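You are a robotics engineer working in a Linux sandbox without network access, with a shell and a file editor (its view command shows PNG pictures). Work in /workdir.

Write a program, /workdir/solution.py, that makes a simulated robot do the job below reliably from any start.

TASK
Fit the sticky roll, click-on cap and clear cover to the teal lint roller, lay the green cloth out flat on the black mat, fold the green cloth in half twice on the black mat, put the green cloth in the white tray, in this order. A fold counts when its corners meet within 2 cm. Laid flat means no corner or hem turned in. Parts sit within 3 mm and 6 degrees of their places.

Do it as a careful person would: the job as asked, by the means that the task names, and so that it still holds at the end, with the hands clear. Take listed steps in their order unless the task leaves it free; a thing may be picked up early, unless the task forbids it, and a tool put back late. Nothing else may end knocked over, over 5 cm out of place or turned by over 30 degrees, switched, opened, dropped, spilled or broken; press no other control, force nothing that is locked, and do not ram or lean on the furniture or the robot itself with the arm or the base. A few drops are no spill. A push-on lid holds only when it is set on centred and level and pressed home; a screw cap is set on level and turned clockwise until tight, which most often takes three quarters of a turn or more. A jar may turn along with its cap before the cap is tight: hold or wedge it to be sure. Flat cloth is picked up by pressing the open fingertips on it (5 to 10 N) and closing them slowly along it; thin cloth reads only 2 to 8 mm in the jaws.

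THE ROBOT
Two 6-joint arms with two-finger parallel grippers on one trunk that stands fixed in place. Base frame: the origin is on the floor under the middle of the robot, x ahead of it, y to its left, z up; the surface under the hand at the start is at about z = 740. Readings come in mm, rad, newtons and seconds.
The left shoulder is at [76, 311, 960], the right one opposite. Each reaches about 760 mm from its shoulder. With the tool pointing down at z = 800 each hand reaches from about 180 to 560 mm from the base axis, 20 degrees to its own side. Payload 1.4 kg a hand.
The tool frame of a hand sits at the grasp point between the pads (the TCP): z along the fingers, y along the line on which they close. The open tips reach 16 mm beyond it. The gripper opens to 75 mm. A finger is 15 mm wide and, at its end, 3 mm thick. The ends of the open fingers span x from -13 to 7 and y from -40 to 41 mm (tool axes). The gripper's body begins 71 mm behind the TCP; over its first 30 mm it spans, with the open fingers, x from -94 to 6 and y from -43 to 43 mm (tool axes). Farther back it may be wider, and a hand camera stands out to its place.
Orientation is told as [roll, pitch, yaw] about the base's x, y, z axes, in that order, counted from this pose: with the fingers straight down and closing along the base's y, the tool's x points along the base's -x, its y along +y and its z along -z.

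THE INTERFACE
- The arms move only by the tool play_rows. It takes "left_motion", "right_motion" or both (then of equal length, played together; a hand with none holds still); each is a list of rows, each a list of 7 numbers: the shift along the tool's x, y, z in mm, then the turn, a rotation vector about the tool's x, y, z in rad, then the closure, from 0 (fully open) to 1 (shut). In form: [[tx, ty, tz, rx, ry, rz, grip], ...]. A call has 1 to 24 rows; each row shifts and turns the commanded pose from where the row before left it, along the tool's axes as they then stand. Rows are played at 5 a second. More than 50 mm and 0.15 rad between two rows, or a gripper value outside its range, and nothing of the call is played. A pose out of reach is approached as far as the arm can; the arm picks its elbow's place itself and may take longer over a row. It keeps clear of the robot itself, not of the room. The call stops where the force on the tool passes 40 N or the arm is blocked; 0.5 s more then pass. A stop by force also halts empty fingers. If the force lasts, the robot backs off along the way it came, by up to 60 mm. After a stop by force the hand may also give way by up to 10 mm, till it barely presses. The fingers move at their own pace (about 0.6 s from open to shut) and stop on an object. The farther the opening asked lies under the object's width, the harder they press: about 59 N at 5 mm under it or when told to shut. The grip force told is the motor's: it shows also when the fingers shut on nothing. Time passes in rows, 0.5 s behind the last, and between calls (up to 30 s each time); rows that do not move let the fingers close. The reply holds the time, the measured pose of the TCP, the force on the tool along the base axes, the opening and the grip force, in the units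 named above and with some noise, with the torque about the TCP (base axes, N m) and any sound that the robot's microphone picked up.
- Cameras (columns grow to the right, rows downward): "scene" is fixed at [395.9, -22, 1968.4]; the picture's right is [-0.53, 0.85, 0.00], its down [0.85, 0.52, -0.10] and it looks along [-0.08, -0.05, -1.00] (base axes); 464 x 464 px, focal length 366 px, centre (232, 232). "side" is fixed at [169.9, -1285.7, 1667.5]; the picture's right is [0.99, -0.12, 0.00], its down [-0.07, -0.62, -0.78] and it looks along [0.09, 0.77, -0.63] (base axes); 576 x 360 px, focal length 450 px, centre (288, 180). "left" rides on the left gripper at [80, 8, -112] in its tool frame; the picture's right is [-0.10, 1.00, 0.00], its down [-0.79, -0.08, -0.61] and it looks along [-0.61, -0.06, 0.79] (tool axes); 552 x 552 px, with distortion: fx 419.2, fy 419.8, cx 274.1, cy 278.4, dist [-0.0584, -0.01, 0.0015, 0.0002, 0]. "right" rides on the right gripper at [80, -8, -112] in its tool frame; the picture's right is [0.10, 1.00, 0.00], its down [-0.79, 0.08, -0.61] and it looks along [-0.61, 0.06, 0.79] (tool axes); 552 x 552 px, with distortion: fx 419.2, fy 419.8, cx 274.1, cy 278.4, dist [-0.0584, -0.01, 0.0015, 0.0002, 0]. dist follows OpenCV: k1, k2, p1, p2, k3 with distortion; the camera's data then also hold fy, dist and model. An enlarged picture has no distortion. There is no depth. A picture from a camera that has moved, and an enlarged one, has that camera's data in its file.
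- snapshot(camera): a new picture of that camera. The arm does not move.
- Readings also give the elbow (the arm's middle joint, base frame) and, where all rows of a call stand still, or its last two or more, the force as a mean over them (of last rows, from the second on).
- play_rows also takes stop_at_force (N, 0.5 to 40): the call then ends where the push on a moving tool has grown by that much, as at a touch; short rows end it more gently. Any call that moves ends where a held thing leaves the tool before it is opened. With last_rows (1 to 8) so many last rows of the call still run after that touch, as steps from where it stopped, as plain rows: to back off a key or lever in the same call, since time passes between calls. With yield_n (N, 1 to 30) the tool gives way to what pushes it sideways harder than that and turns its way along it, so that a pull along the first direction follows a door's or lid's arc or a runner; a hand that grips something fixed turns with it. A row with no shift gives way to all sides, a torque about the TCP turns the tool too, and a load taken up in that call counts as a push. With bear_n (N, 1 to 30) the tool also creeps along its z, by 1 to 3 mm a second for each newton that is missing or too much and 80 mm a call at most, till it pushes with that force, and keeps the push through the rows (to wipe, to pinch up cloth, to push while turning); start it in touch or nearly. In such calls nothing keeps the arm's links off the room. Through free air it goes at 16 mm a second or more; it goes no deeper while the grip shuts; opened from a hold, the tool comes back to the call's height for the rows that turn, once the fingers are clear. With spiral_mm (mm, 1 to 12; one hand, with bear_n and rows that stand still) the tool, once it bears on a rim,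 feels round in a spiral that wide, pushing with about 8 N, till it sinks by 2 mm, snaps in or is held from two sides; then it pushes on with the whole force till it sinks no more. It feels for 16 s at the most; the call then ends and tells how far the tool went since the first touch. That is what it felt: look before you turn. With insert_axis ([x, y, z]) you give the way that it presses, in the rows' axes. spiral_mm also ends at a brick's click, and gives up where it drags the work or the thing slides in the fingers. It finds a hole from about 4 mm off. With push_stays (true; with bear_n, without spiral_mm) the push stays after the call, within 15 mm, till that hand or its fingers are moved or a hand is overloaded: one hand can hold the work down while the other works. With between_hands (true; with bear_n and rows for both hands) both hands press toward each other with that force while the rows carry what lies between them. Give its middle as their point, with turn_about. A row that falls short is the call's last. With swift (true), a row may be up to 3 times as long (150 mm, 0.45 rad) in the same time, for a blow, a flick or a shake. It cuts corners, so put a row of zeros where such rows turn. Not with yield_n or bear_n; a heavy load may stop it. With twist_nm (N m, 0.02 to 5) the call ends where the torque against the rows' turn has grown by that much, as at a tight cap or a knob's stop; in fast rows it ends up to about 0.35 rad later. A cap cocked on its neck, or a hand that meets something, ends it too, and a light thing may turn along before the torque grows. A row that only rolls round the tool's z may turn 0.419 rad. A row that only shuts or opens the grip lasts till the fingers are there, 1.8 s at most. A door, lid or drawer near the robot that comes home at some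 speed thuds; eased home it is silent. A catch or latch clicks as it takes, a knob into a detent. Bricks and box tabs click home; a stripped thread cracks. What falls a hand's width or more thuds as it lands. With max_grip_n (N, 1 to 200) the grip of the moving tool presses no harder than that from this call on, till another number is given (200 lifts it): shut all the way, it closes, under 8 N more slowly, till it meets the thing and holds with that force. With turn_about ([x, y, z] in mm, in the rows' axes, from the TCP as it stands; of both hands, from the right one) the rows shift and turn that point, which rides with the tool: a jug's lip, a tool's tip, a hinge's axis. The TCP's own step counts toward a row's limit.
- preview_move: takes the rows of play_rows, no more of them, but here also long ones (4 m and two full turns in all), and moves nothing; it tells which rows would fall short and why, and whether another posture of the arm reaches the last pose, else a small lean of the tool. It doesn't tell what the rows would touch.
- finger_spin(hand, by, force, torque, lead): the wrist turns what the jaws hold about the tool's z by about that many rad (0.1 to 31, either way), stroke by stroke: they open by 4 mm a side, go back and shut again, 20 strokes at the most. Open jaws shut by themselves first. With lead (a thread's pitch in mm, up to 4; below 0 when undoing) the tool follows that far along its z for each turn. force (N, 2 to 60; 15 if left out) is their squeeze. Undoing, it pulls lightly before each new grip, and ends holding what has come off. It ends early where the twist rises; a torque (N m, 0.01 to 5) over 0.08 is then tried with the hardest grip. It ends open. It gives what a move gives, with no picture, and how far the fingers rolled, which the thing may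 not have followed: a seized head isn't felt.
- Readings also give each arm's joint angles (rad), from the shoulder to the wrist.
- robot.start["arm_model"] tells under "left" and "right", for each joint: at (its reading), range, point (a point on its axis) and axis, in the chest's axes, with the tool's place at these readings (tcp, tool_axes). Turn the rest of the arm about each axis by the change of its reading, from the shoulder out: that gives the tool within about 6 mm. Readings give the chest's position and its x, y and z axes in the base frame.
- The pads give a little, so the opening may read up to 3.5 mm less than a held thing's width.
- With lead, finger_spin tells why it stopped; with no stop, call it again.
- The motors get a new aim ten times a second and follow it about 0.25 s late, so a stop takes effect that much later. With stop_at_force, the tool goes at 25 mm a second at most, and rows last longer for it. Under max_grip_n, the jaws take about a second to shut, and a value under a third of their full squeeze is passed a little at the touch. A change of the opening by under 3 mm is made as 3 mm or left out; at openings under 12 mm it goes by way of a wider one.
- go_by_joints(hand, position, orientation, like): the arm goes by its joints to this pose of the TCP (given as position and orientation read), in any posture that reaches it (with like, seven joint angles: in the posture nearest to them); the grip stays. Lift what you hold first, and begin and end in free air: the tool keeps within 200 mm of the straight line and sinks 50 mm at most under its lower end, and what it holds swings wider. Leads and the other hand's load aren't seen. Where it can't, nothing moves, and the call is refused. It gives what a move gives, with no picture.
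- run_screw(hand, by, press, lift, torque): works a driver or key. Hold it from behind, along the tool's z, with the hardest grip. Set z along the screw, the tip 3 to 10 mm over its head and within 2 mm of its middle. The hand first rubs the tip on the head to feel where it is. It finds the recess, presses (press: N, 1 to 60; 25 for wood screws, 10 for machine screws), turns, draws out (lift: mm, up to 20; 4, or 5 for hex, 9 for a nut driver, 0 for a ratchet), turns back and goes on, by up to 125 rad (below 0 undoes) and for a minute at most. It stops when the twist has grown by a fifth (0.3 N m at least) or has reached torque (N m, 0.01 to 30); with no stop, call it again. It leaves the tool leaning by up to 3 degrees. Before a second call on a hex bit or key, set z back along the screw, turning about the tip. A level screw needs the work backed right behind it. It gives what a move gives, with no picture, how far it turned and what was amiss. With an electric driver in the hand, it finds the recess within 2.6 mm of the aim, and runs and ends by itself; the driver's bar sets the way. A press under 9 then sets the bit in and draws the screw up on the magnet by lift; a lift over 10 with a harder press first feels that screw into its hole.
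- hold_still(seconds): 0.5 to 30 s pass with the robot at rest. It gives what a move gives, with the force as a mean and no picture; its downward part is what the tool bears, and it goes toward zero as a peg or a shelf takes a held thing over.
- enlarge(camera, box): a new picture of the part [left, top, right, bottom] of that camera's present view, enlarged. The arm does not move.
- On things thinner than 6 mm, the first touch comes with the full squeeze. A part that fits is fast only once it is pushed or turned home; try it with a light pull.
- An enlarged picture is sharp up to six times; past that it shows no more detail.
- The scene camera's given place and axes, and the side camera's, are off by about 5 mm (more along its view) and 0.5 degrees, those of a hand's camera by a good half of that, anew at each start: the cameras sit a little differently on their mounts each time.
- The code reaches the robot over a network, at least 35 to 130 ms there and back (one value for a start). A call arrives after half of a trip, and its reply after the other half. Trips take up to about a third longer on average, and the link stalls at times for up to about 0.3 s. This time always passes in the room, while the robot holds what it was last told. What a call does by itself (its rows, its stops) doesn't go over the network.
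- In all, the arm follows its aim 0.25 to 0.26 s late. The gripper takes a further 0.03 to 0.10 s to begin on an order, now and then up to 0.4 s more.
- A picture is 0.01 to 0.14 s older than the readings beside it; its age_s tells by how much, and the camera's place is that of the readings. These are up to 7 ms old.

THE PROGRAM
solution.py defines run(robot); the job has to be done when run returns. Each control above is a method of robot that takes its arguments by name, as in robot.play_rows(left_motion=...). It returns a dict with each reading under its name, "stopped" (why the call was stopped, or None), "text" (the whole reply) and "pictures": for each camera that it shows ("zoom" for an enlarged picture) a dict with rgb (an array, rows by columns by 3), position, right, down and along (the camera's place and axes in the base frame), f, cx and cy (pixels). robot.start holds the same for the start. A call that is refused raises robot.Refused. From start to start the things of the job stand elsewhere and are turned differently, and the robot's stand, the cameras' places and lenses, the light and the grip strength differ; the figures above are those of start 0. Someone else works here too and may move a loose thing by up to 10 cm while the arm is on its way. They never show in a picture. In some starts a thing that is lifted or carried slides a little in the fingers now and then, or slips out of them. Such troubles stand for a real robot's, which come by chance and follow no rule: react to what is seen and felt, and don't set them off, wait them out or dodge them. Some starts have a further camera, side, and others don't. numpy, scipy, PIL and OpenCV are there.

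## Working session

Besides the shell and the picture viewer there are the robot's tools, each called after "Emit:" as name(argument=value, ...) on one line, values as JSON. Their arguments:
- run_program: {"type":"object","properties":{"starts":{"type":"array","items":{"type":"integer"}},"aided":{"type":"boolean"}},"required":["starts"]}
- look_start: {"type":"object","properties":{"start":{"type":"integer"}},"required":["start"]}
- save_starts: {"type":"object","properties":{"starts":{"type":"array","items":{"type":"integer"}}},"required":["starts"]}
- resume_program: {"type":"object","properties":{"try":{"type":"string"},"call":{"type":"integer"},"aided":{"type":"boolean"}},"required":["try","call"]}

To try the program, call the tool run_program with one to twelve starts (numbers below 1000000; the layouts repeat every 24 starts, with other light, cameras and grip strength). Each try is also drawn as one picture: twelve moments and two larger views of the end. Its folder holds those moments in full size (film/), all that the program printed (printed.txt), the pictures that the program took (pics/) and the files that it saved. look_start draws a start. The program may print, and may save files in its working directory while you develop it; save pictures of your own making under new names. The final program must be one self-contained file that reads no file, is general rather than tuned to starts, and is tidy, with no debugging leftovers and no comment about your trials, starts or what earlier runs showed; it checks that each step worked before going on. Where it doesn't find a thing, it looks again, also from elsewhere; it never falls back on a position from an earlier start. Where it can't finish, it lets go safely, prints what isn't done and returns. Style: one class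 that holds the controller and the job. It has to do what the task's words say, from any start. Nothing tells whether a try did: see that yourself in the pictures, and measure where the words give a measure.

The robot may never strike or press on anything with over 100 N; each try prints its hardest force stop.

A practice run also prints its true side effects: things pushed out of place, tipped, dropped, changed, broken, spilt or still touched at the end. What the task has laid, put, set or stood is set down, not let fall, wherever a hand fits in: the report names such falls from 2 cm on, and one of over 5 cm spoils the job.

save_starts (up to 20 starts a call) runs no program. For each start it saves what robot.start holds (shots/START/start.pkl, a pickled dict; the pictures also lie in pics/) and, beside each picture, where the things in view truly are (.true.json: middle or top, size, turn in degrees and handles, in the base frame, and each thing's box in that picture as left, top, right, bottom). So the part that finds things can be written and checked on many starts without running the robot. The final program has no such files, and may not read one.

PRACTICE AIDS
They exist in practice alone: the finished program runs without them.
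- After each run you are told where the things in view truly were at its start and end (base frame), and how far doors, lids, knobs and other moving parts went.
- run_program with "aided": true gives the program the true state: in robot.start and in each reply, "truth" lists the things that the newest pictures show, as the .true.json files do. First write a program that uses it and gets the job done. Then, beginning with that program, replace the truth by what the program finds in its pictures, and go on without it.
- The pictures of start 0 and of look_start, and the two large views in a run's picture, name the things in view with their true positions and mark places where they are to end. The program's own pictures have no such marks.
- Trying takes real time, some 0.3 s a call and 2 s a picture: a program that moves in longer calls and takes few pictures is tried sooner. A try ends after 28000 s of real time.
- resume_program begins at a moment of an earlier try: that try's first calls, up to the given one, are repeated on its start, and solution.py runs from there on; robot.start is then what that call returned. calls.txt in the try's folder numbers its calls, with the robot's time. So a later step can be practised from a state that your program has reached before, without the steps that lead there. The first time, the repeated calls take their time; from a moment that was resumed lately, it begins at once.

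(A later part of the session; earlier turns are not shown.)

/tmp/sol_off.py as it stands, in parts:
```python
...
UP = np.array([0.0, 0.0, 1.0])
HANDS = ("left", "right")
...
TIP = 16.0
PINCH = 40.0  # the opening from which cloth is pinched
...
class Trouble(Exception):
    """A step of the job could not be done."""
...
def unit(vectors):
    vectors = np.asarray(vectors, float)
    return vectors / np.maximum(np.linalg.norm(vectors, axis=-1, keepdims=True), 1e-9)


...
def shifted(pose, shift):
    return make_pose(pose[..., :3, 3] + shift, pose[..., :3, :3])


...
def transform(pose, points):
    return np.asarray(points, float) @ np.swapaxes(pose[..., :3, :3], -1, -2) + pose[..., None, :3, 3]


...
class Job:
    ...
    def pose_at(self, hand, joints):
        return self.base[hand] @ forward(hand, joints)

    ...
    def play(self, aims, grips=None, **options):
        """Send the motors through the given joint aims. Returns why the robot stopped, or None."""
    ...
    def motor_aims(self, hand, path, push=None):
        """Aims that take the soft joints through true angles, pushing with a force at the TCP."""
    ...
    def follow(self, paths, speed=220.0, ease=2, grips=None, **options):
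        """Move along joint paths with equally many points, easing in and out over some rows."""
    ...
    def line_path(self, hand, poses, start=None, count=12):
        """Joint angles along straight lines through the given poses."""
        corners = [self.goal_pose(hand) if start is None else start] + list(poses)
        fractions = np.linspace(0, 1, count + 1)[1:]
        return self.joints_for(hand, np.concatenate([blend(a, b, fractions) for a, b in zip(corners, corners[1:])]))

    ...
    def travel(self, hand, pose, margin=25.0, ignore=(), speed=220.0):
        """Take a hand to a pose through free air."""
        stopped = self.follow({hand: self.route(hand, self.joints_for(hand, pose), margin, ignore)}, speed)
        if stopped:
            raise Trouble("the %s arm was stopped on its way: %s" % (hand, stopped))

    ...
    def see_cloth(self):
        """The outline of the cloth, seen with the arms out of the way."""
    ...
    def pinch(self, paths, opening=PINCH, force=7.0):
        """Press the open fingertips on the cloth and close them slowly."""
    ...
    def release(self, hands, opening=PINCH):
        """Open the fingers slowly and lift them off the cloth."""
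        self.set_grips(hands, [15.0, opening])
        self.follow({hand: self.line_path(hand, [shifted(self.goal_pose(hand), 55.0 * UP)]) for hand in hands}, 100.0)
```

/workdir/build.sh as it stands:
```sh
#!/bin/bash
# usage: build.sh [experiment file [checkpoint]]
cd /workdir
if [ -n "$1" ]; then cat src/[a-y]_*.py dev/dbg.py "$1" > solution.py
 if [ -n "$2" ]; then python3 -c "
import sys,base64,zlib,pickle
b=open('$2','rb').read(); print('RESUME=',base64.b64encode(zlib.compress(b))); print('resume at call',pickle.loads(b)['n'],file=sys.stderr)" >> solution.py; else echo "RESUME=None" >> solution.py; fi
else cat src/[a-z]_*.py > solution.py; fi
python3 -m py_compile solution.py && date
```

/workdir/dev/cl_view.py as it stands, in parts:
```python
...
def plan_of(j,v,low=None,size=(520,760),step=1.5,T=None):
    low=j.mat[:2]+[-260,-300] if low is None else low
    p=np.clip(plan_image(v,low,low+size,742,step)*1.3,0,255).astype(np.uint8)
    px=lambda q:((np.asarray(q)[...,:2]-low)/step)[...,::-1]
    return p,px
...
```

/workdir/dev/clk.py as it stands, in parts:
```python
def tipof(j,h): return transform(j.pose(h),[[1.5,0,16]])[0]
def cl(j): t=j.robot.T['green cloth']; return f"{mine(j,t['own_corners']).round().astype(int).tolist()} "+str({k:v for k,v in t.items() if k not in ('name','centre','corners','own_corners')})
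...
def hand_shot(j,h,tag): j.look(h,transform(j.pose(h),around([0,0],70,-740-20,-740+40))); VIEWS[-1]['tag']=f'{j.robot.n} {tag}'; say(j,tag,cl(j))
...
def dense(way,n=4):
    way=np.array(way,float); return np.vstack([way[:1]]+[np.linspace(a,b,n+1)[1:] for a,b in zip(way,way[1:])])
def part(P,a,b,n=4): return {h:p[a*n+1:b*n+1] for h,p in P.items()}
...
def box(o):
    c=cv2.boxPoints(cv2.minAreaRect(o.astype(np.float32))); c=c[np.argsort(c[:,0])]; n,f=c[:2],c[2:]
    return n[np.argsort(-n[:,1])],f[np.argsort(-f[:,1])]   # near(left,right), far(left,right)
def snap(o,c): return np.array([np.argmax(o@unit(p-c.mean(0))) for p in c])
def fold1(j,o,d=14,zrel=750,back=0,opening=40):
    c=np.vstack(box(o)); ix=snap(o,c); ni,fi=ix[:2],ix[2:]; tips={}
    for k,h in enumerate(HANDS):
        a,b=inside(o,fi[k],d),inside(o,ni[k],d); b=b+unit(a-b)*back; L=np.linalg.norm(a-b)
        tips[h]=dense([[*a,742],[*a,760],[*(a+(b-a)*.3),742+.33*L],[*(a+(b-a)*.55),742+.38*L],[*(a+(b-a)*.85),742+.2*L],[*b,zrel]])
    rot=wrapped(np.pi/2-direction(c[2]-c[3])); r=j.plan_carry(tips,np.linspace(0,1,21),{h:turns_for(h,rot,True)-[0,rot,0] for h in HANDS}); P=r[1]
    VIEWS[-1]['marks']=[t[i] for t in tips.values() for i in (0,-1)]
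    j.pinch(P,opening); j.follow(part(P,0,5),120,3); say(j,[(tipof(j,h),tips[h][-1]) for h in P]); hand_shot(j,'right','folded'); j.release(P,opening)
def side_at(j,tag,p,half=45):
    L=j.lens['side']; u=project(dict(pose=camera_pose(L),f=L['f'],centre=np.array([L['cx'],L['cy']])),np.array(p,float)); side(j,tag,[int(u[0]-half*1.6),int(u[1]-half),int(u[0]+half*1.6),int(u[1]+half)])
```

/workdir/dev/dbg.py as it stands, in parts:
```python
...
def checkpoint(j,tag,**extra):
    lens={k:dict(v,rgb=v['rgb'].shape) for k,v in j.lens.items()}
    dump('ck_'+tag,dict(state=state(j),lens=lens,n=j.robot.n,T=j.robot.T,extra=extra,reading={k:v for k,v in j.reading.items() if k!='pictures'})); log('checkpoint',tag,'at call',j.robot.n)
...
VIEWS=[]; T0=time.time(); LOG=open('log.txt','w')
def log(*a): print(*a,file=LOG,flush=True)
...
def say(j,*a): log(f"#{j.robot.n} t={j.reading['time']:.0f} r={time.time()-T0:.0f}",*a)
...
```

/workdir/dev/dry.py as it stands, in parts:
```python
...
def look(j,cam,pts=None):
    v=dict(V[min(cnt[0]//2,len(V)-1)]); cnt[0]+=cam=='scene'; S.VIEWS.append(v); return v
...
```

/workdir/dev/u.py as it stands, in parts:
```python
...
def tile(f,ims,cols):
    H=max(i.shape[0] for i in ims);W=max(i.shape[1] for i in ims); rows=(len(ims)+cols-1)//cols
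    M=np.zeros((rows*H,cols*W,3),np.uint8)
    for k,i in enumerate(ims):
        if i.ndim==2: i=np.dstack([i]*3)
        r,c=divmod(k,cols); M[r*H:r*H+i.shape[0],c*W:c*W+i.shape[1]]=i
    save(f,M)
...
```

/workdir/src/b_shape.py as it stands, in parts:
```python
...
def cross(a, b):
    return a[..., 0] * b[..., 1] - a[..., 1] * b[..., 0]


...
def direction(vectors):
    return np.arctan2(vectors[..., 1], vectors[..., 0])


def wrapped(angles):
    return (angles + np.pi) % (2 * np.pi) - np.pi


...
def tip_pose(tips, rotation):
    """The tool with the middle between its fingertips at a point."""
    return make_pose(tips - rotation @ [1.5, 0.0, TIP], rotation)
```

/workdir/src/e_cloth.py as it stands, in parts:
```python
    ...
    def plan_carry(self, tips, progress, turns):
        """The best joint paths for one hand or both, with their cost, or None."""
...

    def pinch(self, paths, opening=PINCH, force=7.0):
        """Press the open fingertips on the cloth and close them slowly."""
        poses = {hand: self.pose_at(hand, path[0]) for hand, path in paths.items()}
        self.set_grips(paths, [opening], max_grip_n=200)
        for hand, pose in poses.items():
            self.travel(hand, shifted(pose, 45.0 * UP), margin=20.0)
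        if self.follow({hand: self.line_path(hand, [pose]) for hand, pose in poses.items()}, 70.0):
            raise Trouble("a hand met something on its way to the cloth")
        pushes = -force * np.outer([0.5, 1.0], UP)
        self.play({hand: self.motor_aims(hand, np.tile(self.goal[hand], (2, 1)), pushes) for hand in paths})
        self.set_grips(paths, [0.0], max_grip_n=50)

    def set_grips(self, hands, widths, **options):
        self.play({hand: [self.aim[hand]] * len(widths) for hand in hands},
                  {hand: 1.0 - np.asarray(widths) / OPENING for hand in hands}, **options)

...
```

View /workdir/dev/t.png

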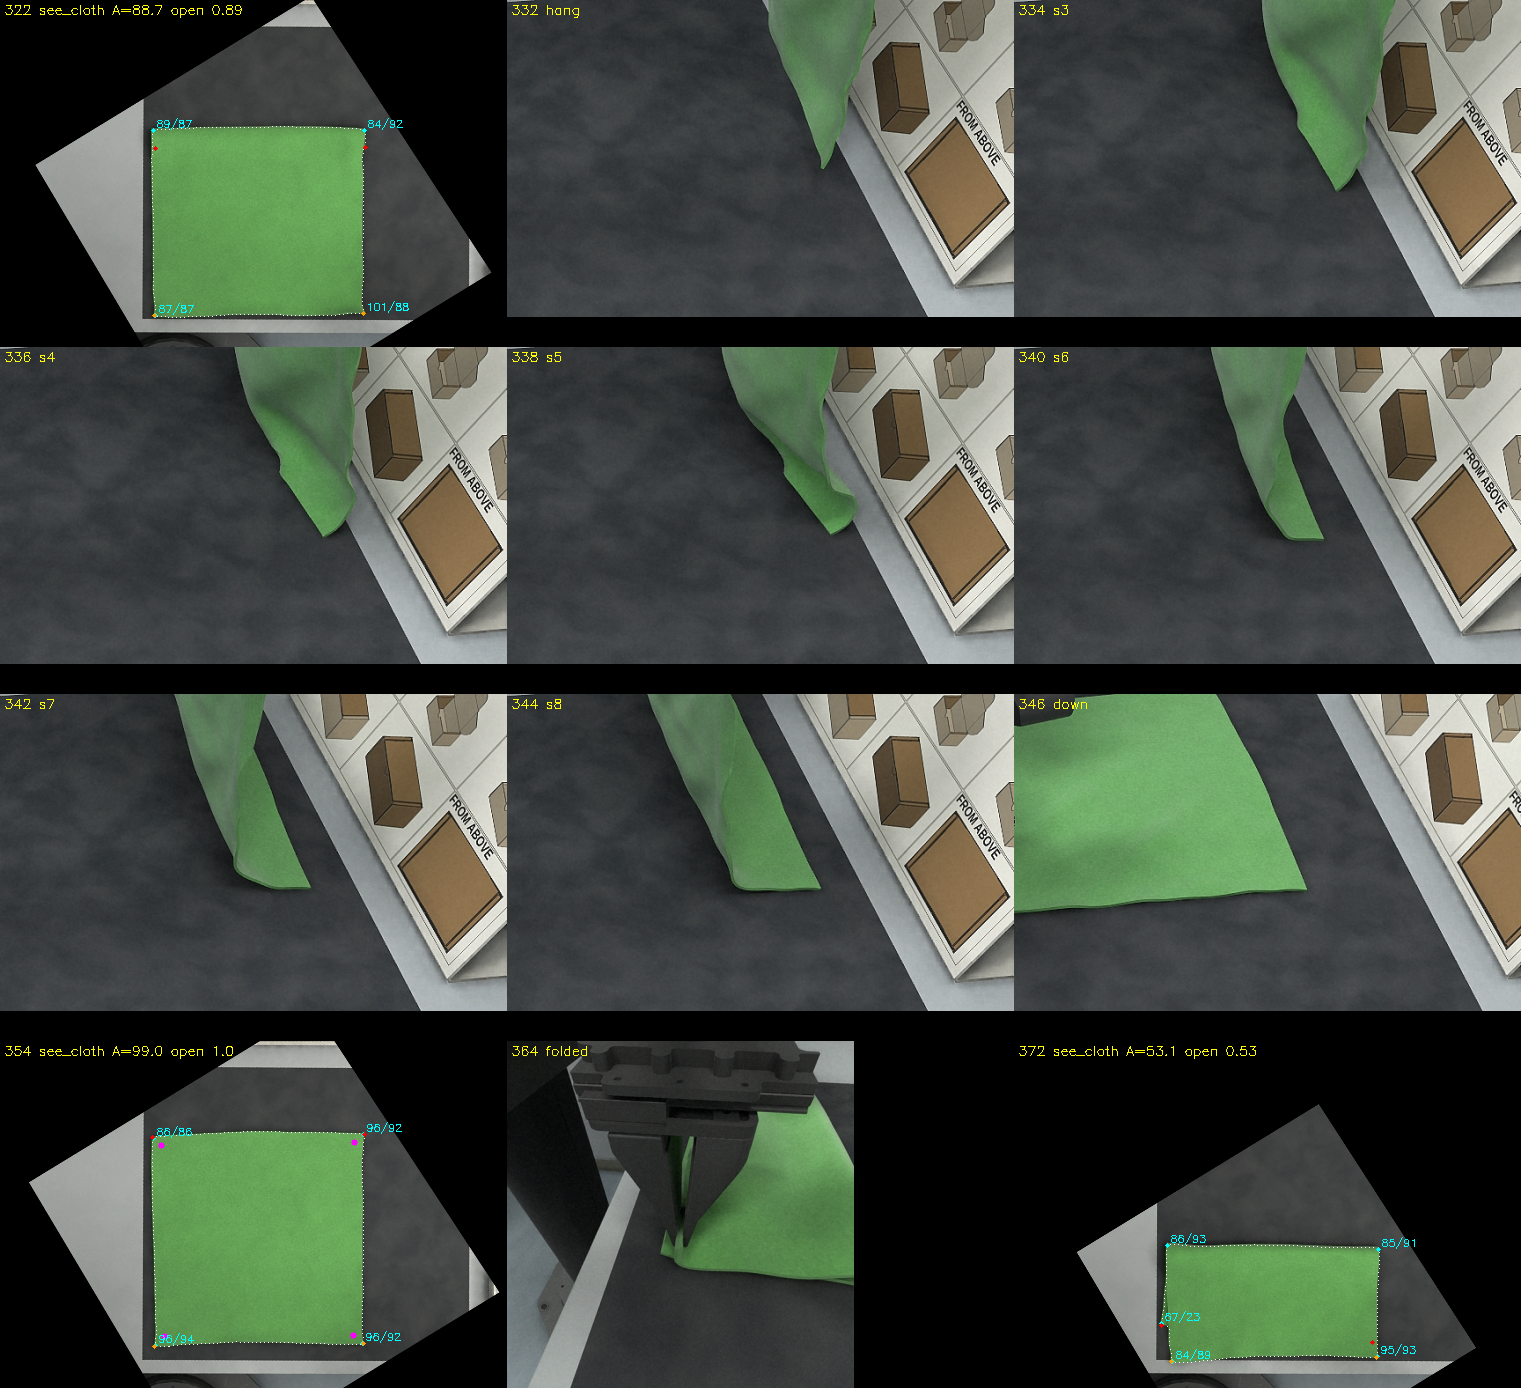

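```bash
cd /workdir && python3 - <<'E'
p='/workdir/dev/clk.py'; s=open(p).read()
s=s.replace("j.pinch(P,opening); j.follow(part(P,0,5),120,3); say(j,[(tipof(j,h),tips[h][-1]) for h in P]); hand_shot(j,'right','folded'); j.release(P,opening)",
"""j.pinch(P,opening); side_at(j,'pinched',[430,-130,780],70)
    for k0,k1 in ((0,2),(2,3),(3,4)): j.follow(part(P,k0,k1),120,3); side_at(j,'f%d'%k1,[430,-130,780],70)
    for h in HANDS: j.look(h)
    j.follow(part(P,4,5),120,3); say(j,[(tipof(j,h),tips[h][-1]) for h in P]); hand_shot(j,'left','folded'); j.release(P,opening)""")
open(p,'w').write(s)
E
cat > dev/e1.py <<'E'
@guarded
def run(j):
    o=j.see_cloth(); fold1(j,o,13,back=25,opening=36); j.see_cloth(); checkpoint(j,'f1')
E
cat dev/clk.py dev/e1.py > dev/exp_c.py; ./build.sh dev/exp_c.py runs/023_start0/ck_flat.pkl;  python3 dev/dry.py 023_start0 354 | tail -3
```

```text
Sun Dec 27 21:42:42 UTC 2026
#376 t=709 r=1 cloth area 98993 [[276, -289, 749], [590, -291, 742], [585, 26, 742], [272, 23, 746]] {'top_z': 751.0, 'lies_open': 1.0}
checkpoint f1 at call 376
 cpu 1.2829384803771973resume at call 354
```

Emit:
resume_program(try="023_start0", call=354, aided=true)

```text
start 0: the program ran to its end; ended at 716 s after 29 calls; force stops 0; side effects: none; picture: runs/024_start0/film.png
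truly, at the start (base frame, mm): teal lint roller middle [488.0, 79.0, 832.0], turned -100.0 degrees; sticky roll middle [644.0, 99.0, 790.0], turned -118.0 degrees; clear cover middle [478.0, 184.0, 800.0], turned -87.0 degrees; click-on cap middle [652.0, 204.0, 746.0], turned 73.0 degrees; green cloth middle [329.0, 167.0, 762.0], its own corners [[237.0, 199.0, 747.0], [329.0, 122.0, 741.0], [275.0, 91.0, 776.0], [427.0, 289.0, 746.0]], 23% lying open; black mat top [475.0, -205.0, 740.0], turned -90.0 degrees; cloth tray top [385.0, -585.0, 744.0], turned -90.0 degrees
truly, at the end (base frame, mm): teal lint roller middle [447.0, 491.0, 832.0], turned -44.0 degrees; clear cover middle [446.0, 490.0, 874.0], turned -27.0 degrees; green cloth middle [364.0, -130.0, 746.0], its own corners [[289.0, -284.0, 749.0], [287.0, -288.0, 755.0], [281.0, 19.0, 751.0], [308.0, 32.0, 742.0]], 50% lying open; black mat top [475.0, -205.0, 740.0], turned -90.0 degrees; cloth tray top [385.0, -585.0, 744.0], turned -90.0 degrees; white tray middle [385.0, -585.0, 752.0], turned -90.0 degrees
```

```bash
cd /workdir; cat runs/024_start0/log.txt; python3 dev/cl_view.py 024_start0 3
```

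```text
#356 t=671 r=80 cloth area 99000 [[276, -289, 749], [590, -291, 742], [585, 26, 742], [272, 23, 746]] {'top_z': 751.0, 'lies_open': 1.0}
#364 t=691 r=101 pinched [('left', 3.0, array([569.7,   7.3, 741.7]), array([-0.8,  1.2,  9.1]), array([-89.6,  41.8])), ('right', 3.0, array([ 569.8, -276. ,  739.2]), array([0. , 0.4, 9. ]), array([90.7,  4.3]))]
#365 t=691 r=102 pinched [[285, -283, 749], [568, -292, 744], [570, 18, 741], [313, 33, 746]] {'top_z': 757.0, 'lies_open': 0.92}
#367 t=694 r=111 f2 [[285, -283, 749], [497, -292, 829], [495, 21, 825], [313, 33, 746]] {'top_z': 842.0, 'lies_open': 0.68}
#369 t=696 r=117 f3 [[285, -283, 749], [430, -293, 843], [431, 19, 841], [313, 33, 746]] {'top_z': 857.0, 'lies_open': 0.58}
#371 t=698 r=125 f4 [[285, -283, 749], [353, -292, 797], [352, 19, 797], [313, 33, 746]] {'top_z': 810.0, 'lies_open': 0.5}
#374 t=700 r=135 [(array([317.4,   6.3, 755. ]), array([311. ,   8.6, 750. ])), (array([ 313.3, -271.4,  748.9]), array([ 313.6, -275.5,  750. ]))]
#375 t=700 r=136 folded [[283, -283, 749], [314, -290, 752], [319, 18, 759], [304, 32, 747]] {'top_z': 765.0, 'lies_open': 0.47}
#383 t=716 r=159 cloth area 49301 [[283, -283, 749], [281, -287, 755], [277, 20, 751], [304, 33, 742]] {'top_z': 765.0, 'lies_open': 0.5}
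checkpoint f1 at call 383
```

View /workdir/dev/t.png

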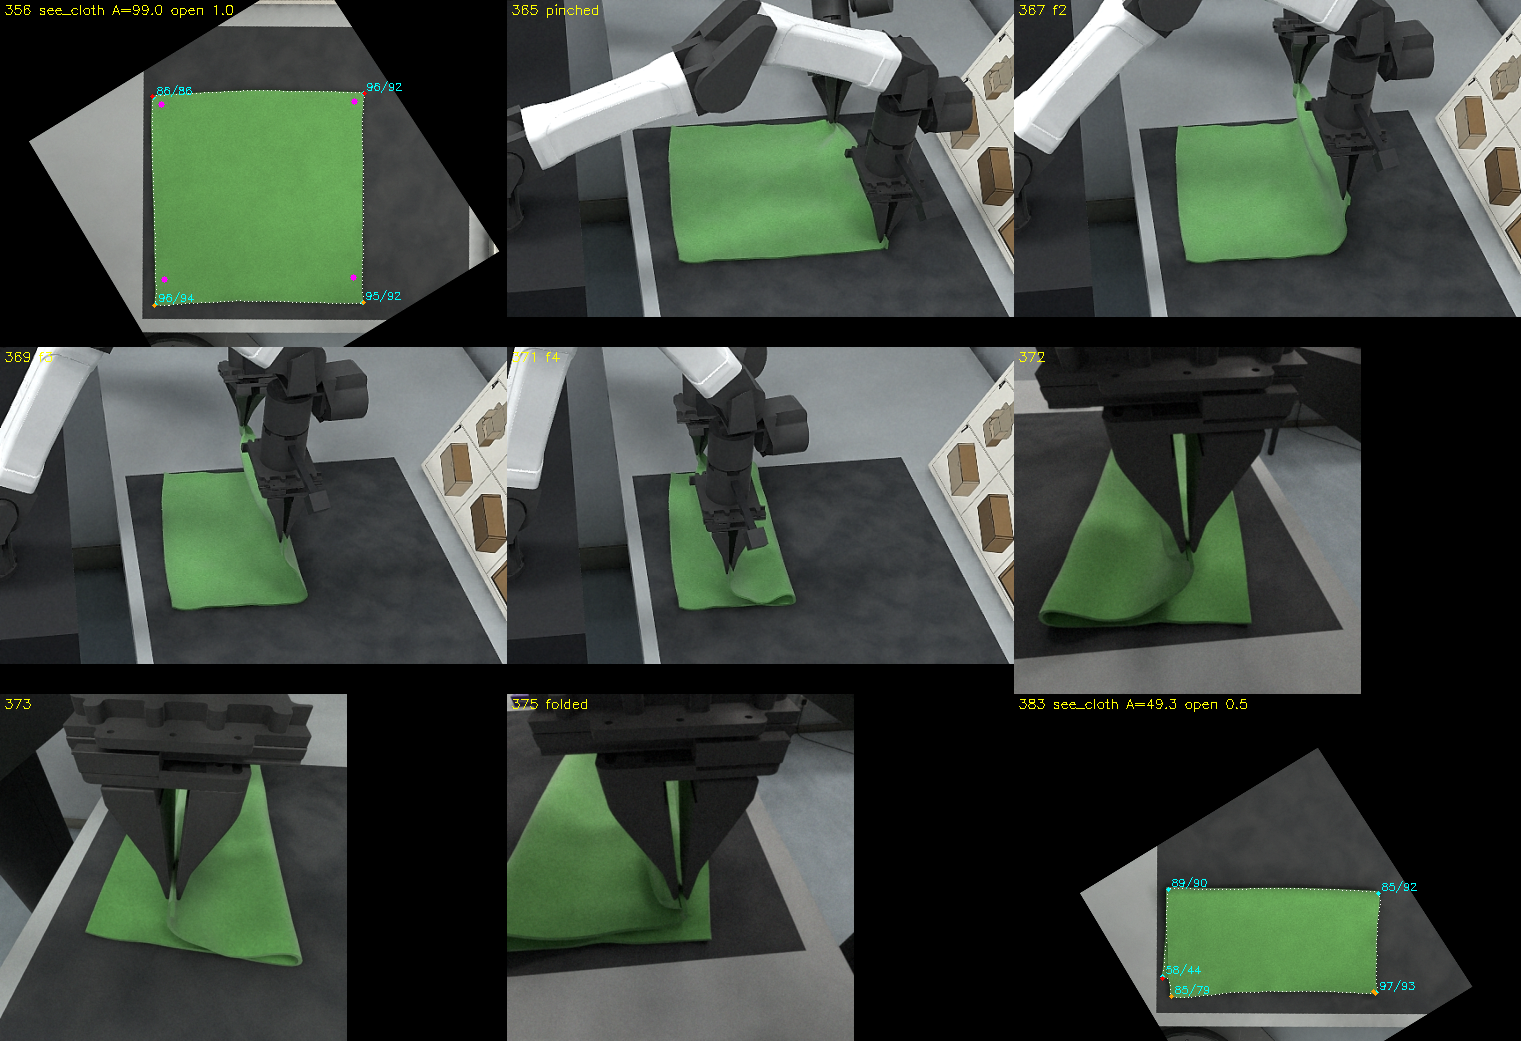

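```bash
cd /workdir && python3 - <<'E'
p='/workdir/src/e_cloth.py'; s=open(p).read()
old=s[s.index('    def pinch'):s.index('    def set_grips')]
new='''    def pinch(self, paths, opening=PINCH, slope=(0.0, 0.0), force=7.0):
        """Press the open fingertips on the cloth and close them slowly.

        The fingertips go down by `slope` in x and y, so that one reaches the table beside a pile of layers.
        """
        lean = Rotation.from_rotvec(np.cross(UP, np.append(slope, 0.0))).as_matrix()
        poses = {hand: self.pose_at(hand, path[0]) for hand, path in paths.items()}
        poses = {hand: tip_pose(fingertips(pose), lean @ pose[:3, :3]) for hand, pose in poses.items()}
        self.set_grips(paths, [opening], max_grip_n=200)
        for hand, pose in poses.items():
            self.travel(hand, shifted(pose, 45.0 * UP), margin=20.0)
        if self.follow({hand: self.line_path(hand, [shifted(pose, 12.0 * UP)]) for hand, pose in poses.items()}, 100.0):
            raise Trouble("a hand met something on its way to the cloth")
        misses = {hand: (pose - self.pose(hand))[:3, 3] * [1, 1, 0] for hand, pose in poses.items()}
        log('   misses',misses)
        self.follow({hand: self.line_path(hand, [shifted(pose, 0.7 * misses[hand])]) for hand, pose in poses.items()}, 60.0)
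        log('   touch',[fingertips(self.pose(h))-fingertips(poses[h]) for h in paths])
        pushes = -force * np.outer([0.5, 1.0], UP)
        self.play({hand: self.motor_aims(hand, np.tile(self.goal[hand], (2, 1)), pushes) for hand in paths})
        log('   press',[fingertips(self.pose(h))-fingertips(poses[h]) for h in paths])
        self.set_grips(paths, [0.0], max_grip_n=50)

'''
s=s.replace(old,new); open(p,'w').write(s)
p='/workdir/src/b_shape.py'; s=open(p).read()
s+='''

def fingertips(pose):
    return transform(pose, [[1.5, 0.0, TIP]])[..., 0, :]
'''
open(p,'w').write(s)
E
cat >> dev/clk.py <<'E'
def fold2(j,o,d=14,back=34,opening=40,frac=.45,slope=.1,zrel=756,h='right'):
    c=np.vstack(box(o)); c=o[snap(o,c)]  # nl nr fl fr
    a=c[0]+(c[2]-c[0])*frac; b=c[1]+(c[3]-c[1])*frac; u=unit(b-a); a=a+u*d; b=b-u*back; L=np.linalg.norm(a-b)
    W=dense([[*a,744],[*a,762],[*(a+(b-a)*.3),742+.36*L],[*(a+(b-a)*.55),742+.42*L],[*(a+(b-a)*.85),742+.24*L],[*b,zrel]])
    y=wrapped(direction(u)+np.pi/2); P=j.plan_carry({h:W},np.linspace(0,1,len(W)),{h:np.array([[y,y,0]])})[1]
    VIEWS[-1]['marks']=[a,b]
    j.pinch(P,opening,-u*slope); j.look(h); say(j,cl(j))
    j.follow(part(P,0,2),120,3); side_at(j,'g2',[370,-130,780],60); j.follow(part(P,2,4),120,3); j.look(h); say(j,cl(j))
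    j.follow(part(P,4,5),120,3); say(j,tipof(j,h),W[-1]); side_at(j,'g5',[370,-180,760],45); j.release(P,opening)
def stow(j,o,opening=55,d=20,slope=.18):
    h='right'; c=np.vstack(box(o)); c=o[snap(o,c)]; u=unit(c[2]-c[1]); a=c[1]+u*d*1.4; T=j.mat[:2]+[-90,-380]; D=np.linalg.norm(a-c[2]); e=T+(a-c.mean(0))
    W=dense([[*a,746],[*a,765],[*(a+u*D*.5),740+D+40],[*(T+u*95),740+D+40],[*(T+u*90),744+D+5],[*(T+u*40),744+D-25],[*(e+u*20),770],[*e,754]])
    y=wrapped(direction(u)+np.array([np.pi/2,-np.pi/2])); P=j.plan_carry({h:W},np.linspace(0,1,len(W)),{h:np.c_[y,y,[0,0]]})[1]
    VIEWS[-1]['marks']=[a]
    j.pinch(P,opening,-u*slope); j.look(h); say(j,cl(j))
    j.follow(part(P,0,3),150,4); side_at(j,'t3',[*T,840],70); j.follow(part(P,3,7),120,3); side_at(j,'t7',[*T,780],60); j.release(P,opening)
E
cat > dev/e1.py <<'E'
@guarded
def run(j):
    o=j.see_cloth(); fold2(j,o); o=j.see_cloth(); checkpoint(j,'f2'); stow(j,o); j.see_cloth()
E
cat dev/clk.py dev/e1.py > dev/exp_c.py; ./build.sh dev/exp_c.py runs/024_start0/ck_f1.pkl;  python3 dev/dry.py 024_start0 383 | tail -3
```

```text
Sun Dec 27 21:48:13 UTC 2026
#408 t=758 r=1 t7 [[283, -283, 749], [281, -287, 755], [277, 20, 751], [304, 33, 742]] {'top_z': 765.0, 'lies_open': 0.5}
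#411 t=763 r=2 cloth area 49301 [[283, -283, 749], [281, -287, 755], [277, 20, 751], [304, 33, 742]] {'top_z': 765.0, 'lies_open': 0.5}
 cpu 1.5559759140014648resume at call 383
```

Emit:
resume_program(try="024_start0", call=383, aided=true)

```text
start 0: the program ran to its end; ended at 771 s after 37 calls; force stops 0; side effects: none; picture: runs/025_start0/film.png
truly, at the start (base frame, mm): teal lint roller middle [488.0, 79.0, 832.0], turned -100.0 degrees; sticky roll middle [644.0, 99.0, 790.0], turned -118.0 degrees; clear cover middle [478.0, 184.0, 800.0], turned -87.0 degrees; click-on cap middle [652.0, 204.0, 746.0], turned 73.0 degrees; green cloth middle [329.0, 167.0, 762.0], its own corners [[237.0, 199.0, 747.0], [329.0, 122.0, 741.0], [275.0, 91.0, 776.0], [427.0, 289.0, 746.0]], 23% lying open; black mat top [475.0, -205.0, 740.0], turned -90.0 degrees; cloth tray top [385.0, -585.0, 744.0], turned -90.0 degrees
truly, at the end (base frame, mm): teal lint roller middle [447.0, 491.0, 832.0], turned -44.0 degrees; clear cover middle [446.0, 490.0, 874.0], turned -27.0 degrees; green cloth middle [385.0, -573.0, 755.0], its own corners [[317.0, -445.0, 745.0], [306.0, -646.0, 746.0], [300.0, -662.0, 746.0], [314.0, -665.0, 764.0]], 34% lying open; black mat top [475.0, -205.0, 740.0], turned -90.0 degrees; cloth tray top [385.0, -585.0, 744.0], turned -90.0 degrees; white tray middle [385.0, -585.0, 752.0], turned -90.0 degrees
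```

```bash
cd /workdir; cat runs/025_start0/log.txt; sed -i 's/low=j.mat\[:2\]+\[-260,-300\] if low is None else low/low=j.mat[:2]+[-260,-300 if area_y(j,v)>-300 else -520] if low is None else low/' dev/cl_view.py; sed -i '2i def area_y(j,v): return at_height(v,np.array([232.,232.]),742)[1]-j.mat[1]' dev/cl_view.py; python3 dev/cl_view.py 025_start0 3
```

```text
#385 t=716 r=86 cloth area 49310 [[283, -283, 749], [281, -287, 755], [277, 20, 751], [304, 33, 742]] {'top_z': 765.0, 'lies_open': 0.5}
   misses {'right': array([ 1.3,  0.7, -0. ])}
   touch [array([-1.8, -0.1,  1.3])]
   press [array([-2.7,  0.6, -2. ])]
#391 t=729 r=107 pinched [('right', 5.3, array([347.4,   6.5, 741.6]), array([-0.1, -0.3,  7. ]), array([0.5, 7.2]))]
#392 t=729 r=109 [[282, -277, 748], [280, -280, 755], [283, 30, 754], [312, 19, 752]] {'top_z': 763.0, 'lies_open': 0.48}
#394 t=732 r=119 g2 [[282, -277, 749], [280, -281, 755], [287, -47, 856], [321, -54, 843]] {'top_z': 856.0, 'lies_open': 0.36}
#396 t=734 r=130 [[282, -277, 748], [280, -281, 754], [287, -195, 824], [322, -200, 811]] {'top_z': 832.0, 'lies_open': 0.25}
#397 t=736 r=136 [ 350.3 -256.1  757.2] [ 349.  -256.9  756. ]
#398 t=736 r=137 g5 [[281, -277, 744], [279, -281, 751], [288, -244, 790], [320, -239, 769]] {'top_z': 796.0, 'lies_open': 0.24}
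#403 t=743 r=152 cloth area 25411 [[281, -277, 743], [278, -281, 747], [278, -295, 752], [305, -293, 759]] {'top_z': 779.0, 'lies_open': 0.27}
checkpoint f2 at call 403
   misses {'right': array([ 0.6,  0.8, -0. ])}
   touch [array([-0.9,  1.5, -0.6])]
   press [array([-1. ,  0.7, -1.6])]
#409 t=754 r=176 pinched [('right', 6.1, array([ 301.7, -271. ,  744.9]), array([ 0.7, -0. ,  5.9]), array([-47.7,  12.2]))]
#410 t=754 r=178 [[278, -277, 744], [294, -263, 746], [300, -270, 744], [304, -279, 780]] {'top_z': 780.0, 'lies_open': 0.25}
#413 t=761 r=203 t3 [[337, -452, 747], [443, -514, 968], [449, -522, 968], [452, -523, 1004]] {'top_z': 1004.0, 'lies_open': 0.16}
#415 t=765 r=218 t7 [[308, -444, 750], [314, -634, 755], [320, -642, 753], [328, -646, 788]] {'top_z': 788.0, 'lies_open': 0.33}
#420 t=770 r=232 cloth area 33218 [[310, -445, 745], [298, -645, 746], [292, -661, 746], [306, -664, 764]] {'top_z': 777.0, 'lies_open': 0.34}
```

View /workdir/dev/t.png

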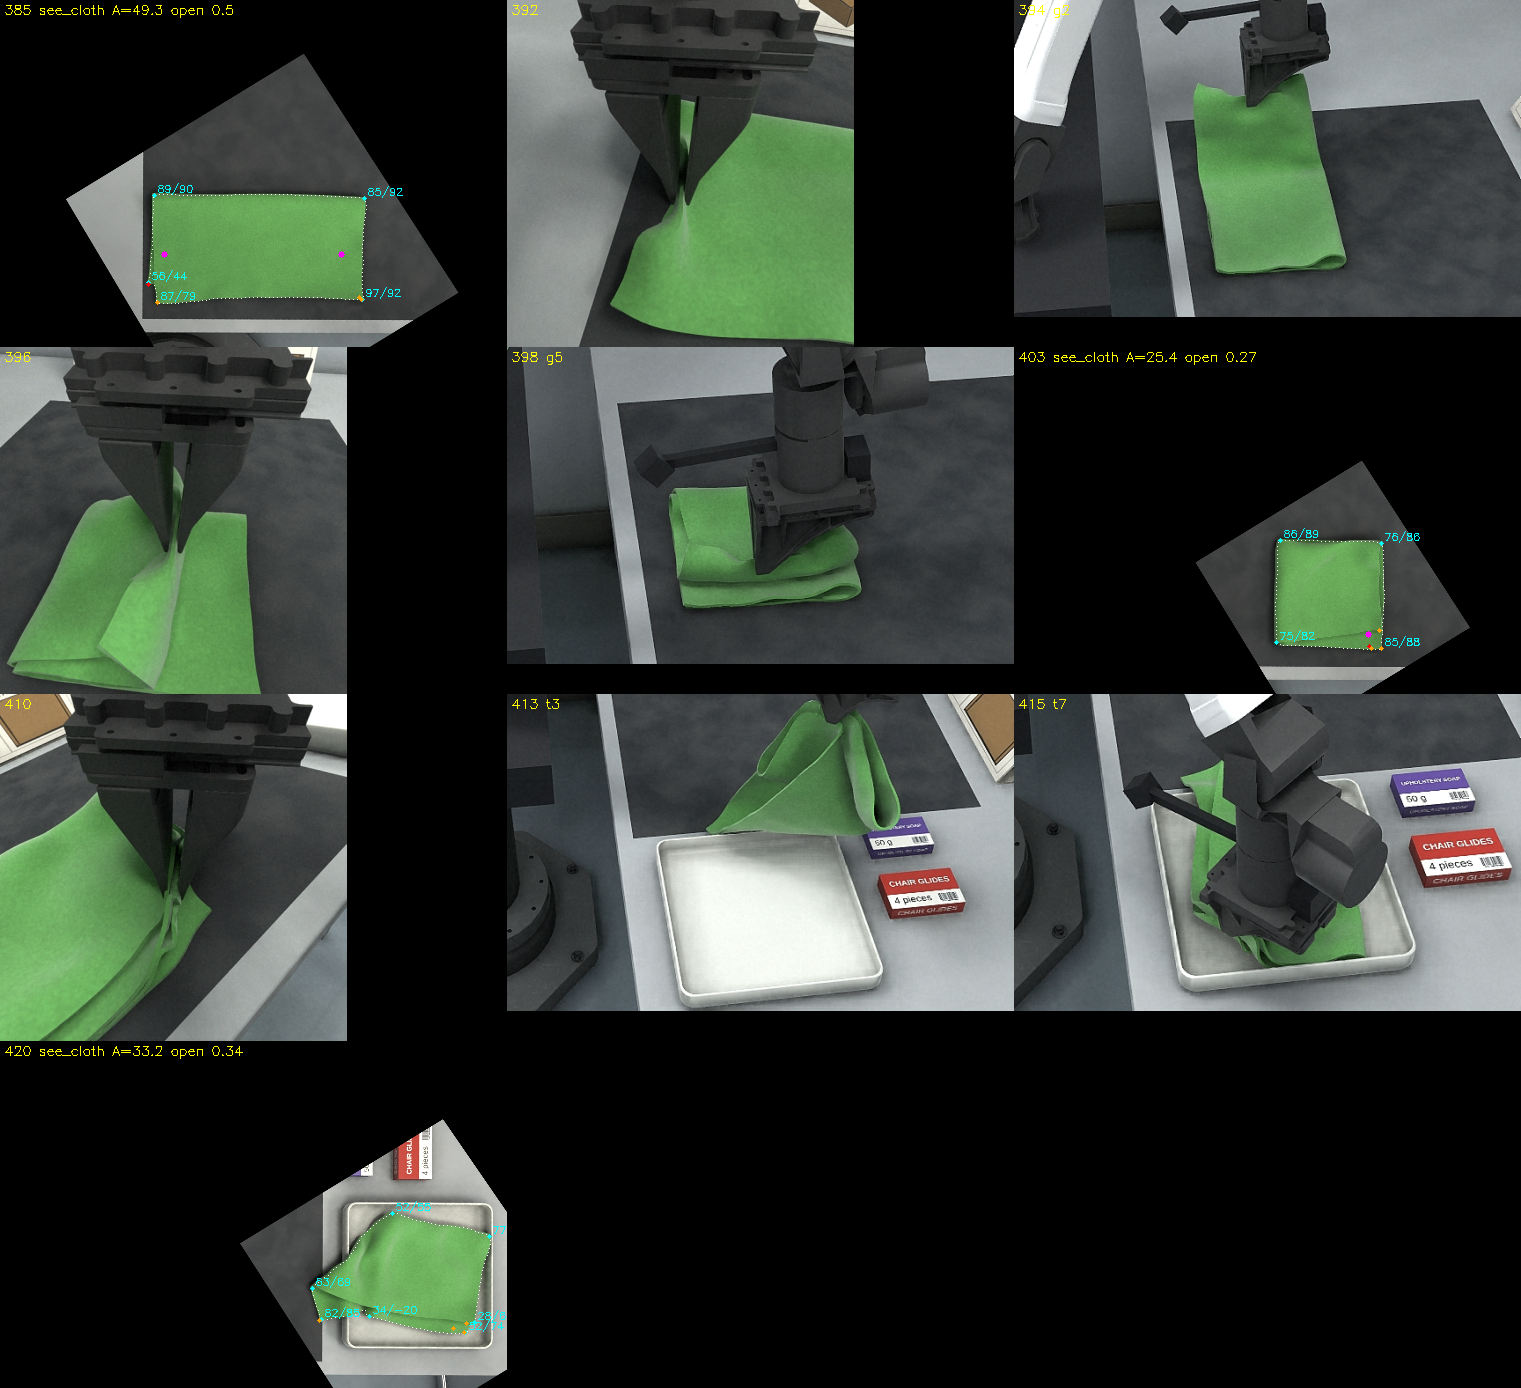

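```bash
cd /workdir && python3 - <<'E'
p='/workdir/dev/clk.py'; s=open(p).read()
s=s[:s.index('def stow(')]+'''def stow(j,o,opening=55,gap=6,slope=.3,frac=.4,force=8):
    h='right'; c=np.vstack(box(o)); c=o[snap(o,c)]; u=unit(c[0]+c[2]-c[1]-c[3]); e0=c[1]+(c[3]-c[1])*frac
    near=o[np.abs(cross(u,o-e0))<9]; e0=e0+u*((near-e0)@u).min()
    a=e0+u*(opening/2-gap); T=j.mat[:2]+[-90,-380]; D=np.linalg.norm(c[0]-c[1])-15; u2=np.array([0,1.]); T=T+[(a-c.mean(0))[0],0]; e=T-u2*35
    W=dense([[*a,746],[*a,765],[*(a+u*D*.6),740+D+50],[*(T+u2*85),740+D+50],[*(T+u2*85),744+D],[*(T+u2*40),744+D-30],[*(e+u2*8),780],[*e,760]])
    y=wrapped(direction(u)-np.pi/2); P=j.plan_carry({h:W},np.linspace(0,1,len(W)),{h:np.array([[y,0,0]])})[1]
    VIEWS[-1]['marks']=[a]
    j.pinch(P,opening,-u*slope,force); j.look(h); say(j,cl(j))
    j.follow(part(P,0,2),150,4); j.look(h); say(j,cl(j)); j.follow(part(P,2,3),150,4); side_at(j,'t3',[*T,840],70); j.follow(part(P,3,7),120,3); side_at(j,'t7',[*T,780],60); j.release(P,opening)
'''
open(p,'w').write(s)
E
cat > dev/e1.py <<'E'
@guarded
def run(j):
    o=j.see_cloth(); stow(j,o); j.see_cloth()
E
cat dev/clk.py dev/e1.py > dev/exp_c.py; ./build.sh dev/exp_c.py runs/025_start0/ck_f2.pkl;  python3 dev/dry.py 025_start0 403 | tail -3
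```

```text
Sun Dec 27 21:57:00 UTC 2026
#414 t=761 r=1 t7 [[281, -277, 743], [278, -281, 747], [278, -295, 752], [305, -293, 759]] {'top_z': 779.0, 'lies_open': 0.27}
#417 t=767 r=1 cloth area 25411 [[281, -277, 743], [278, -281, 747], [278, -295, 752], [305, -293, 759]] {'top_z': 779.0, 'lies_open': 0.27}
 cpu 0.994929313659668resume at call 403
```

Emit:
resume_program(try="025_start0", call=403, aided=true)

```text
start 0: the program ran to its end; ended at 773 s after 20 calls; force stops 0; side effects: none; picture: runs/026_start0/film.png
truly, at the start (base frame, mm): teal lint roller middle [488.0, 79.0, 832.0], turned -100.0 degrees; sticky roll middle [644.0, 99.0, 790.0], turned -118.0 degrees; clear cover middle [478.0, 184.0, 800.0], turned -87.0 degrees; click-on cap middle [652.0, 204.0, 746.0], turned 73.0 degrees; green cloth middle [329.0, 167.0, 762.0], its own corners [[237.0, 199.0, 747.0], [329.0, 122.0, 741.0], [275.0, 91.0, 776.0], [427.0, 289.0, 746.0]], 23% lying open; black mat top [475.0, -205.0, 740.0], turned -90.0 degrees; cloth tray top [385.0, -585.0, 744.0], turned -90.0 degrees
truly, at the end (base frame, mm): teal lint roller middle [447.0, 491.0, 832.0], turned -44.0 degrees; clear cover middle [446.0, 490.0, 874.0], turned -27.0 degrees; green cloth middle [370.0, -548.0, 757.0], its own corners [[239.0, -480.0, 759.0], [308.0, -639.0, 746.0], [308.0, -647.0, 749.0], [329.0, -643.0, 759.0]], 34% lying open; black mat top [475.0, -205.0, 740.0], turned -90.0 degrees; cloth tray top [385.0, -585.0, 744.0], turned -90.0 degrees; white tray middle [385.0, -585.0, 752.0], turned -90.0 degrees
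```

```bash
cd /workdir; cat runs/026_start0/log.txt; python3 dev/cl_view.py 026_start0 3
```

```text
#405 t=743 r=47 cloth area 25406 [[281, -277, 743], [278, -281, 747], [278, -295, 752], [305, -293, 759]] {'top_z': 779.0, 'lies_open': 0.27}
   misses {'right': array([-0.1,  0.3, -0. ])}
   touch [array([-0.9,  0.5,  1.5])]
   press [array([-1. , -0.1,  0.7])]
#411 t=756 r=62 pinched [('right', 4.6, array([ 340.6, -273.3,  747.4]), array([ 0.1, -1.1,  9.3]), array([-3.5, 19.1]))]
#412 t=756 r=63 [[281, -285, 746], [282, -288, 757], [284, -297, 771], [307, -282, 780]] {'top_z': 781.0, 'lies_open': 0.25}
#414 t=759 r=74 [[256, -279, 750], [289, -213, 937], [290, -212, 953], [313, -194, 960]] {'top_z': 960.0, 'lies_open': 0.13}
#416 t=763 r=85 t3 [[230, -472, 764], [303, -516, 937], [304, -515, 953], [328, -498, 959]] {'top_z': 959.0, 'lies_open': 0.14}
#418 t=766 r=94 t7 [[232, -479, 760], [306, -637, 758], [304, -634, 783], [329, -618, 791]] {'top_z': 791.0, 'lies_open': 0.32}
#423 t=773 r=108 cloth area 32935 [[232, -479, 759], [300, -638, 746], [300, -646, 749], [321, -643, 759]] {'top_z': 779.0, 'lies_open': 0.34}
```

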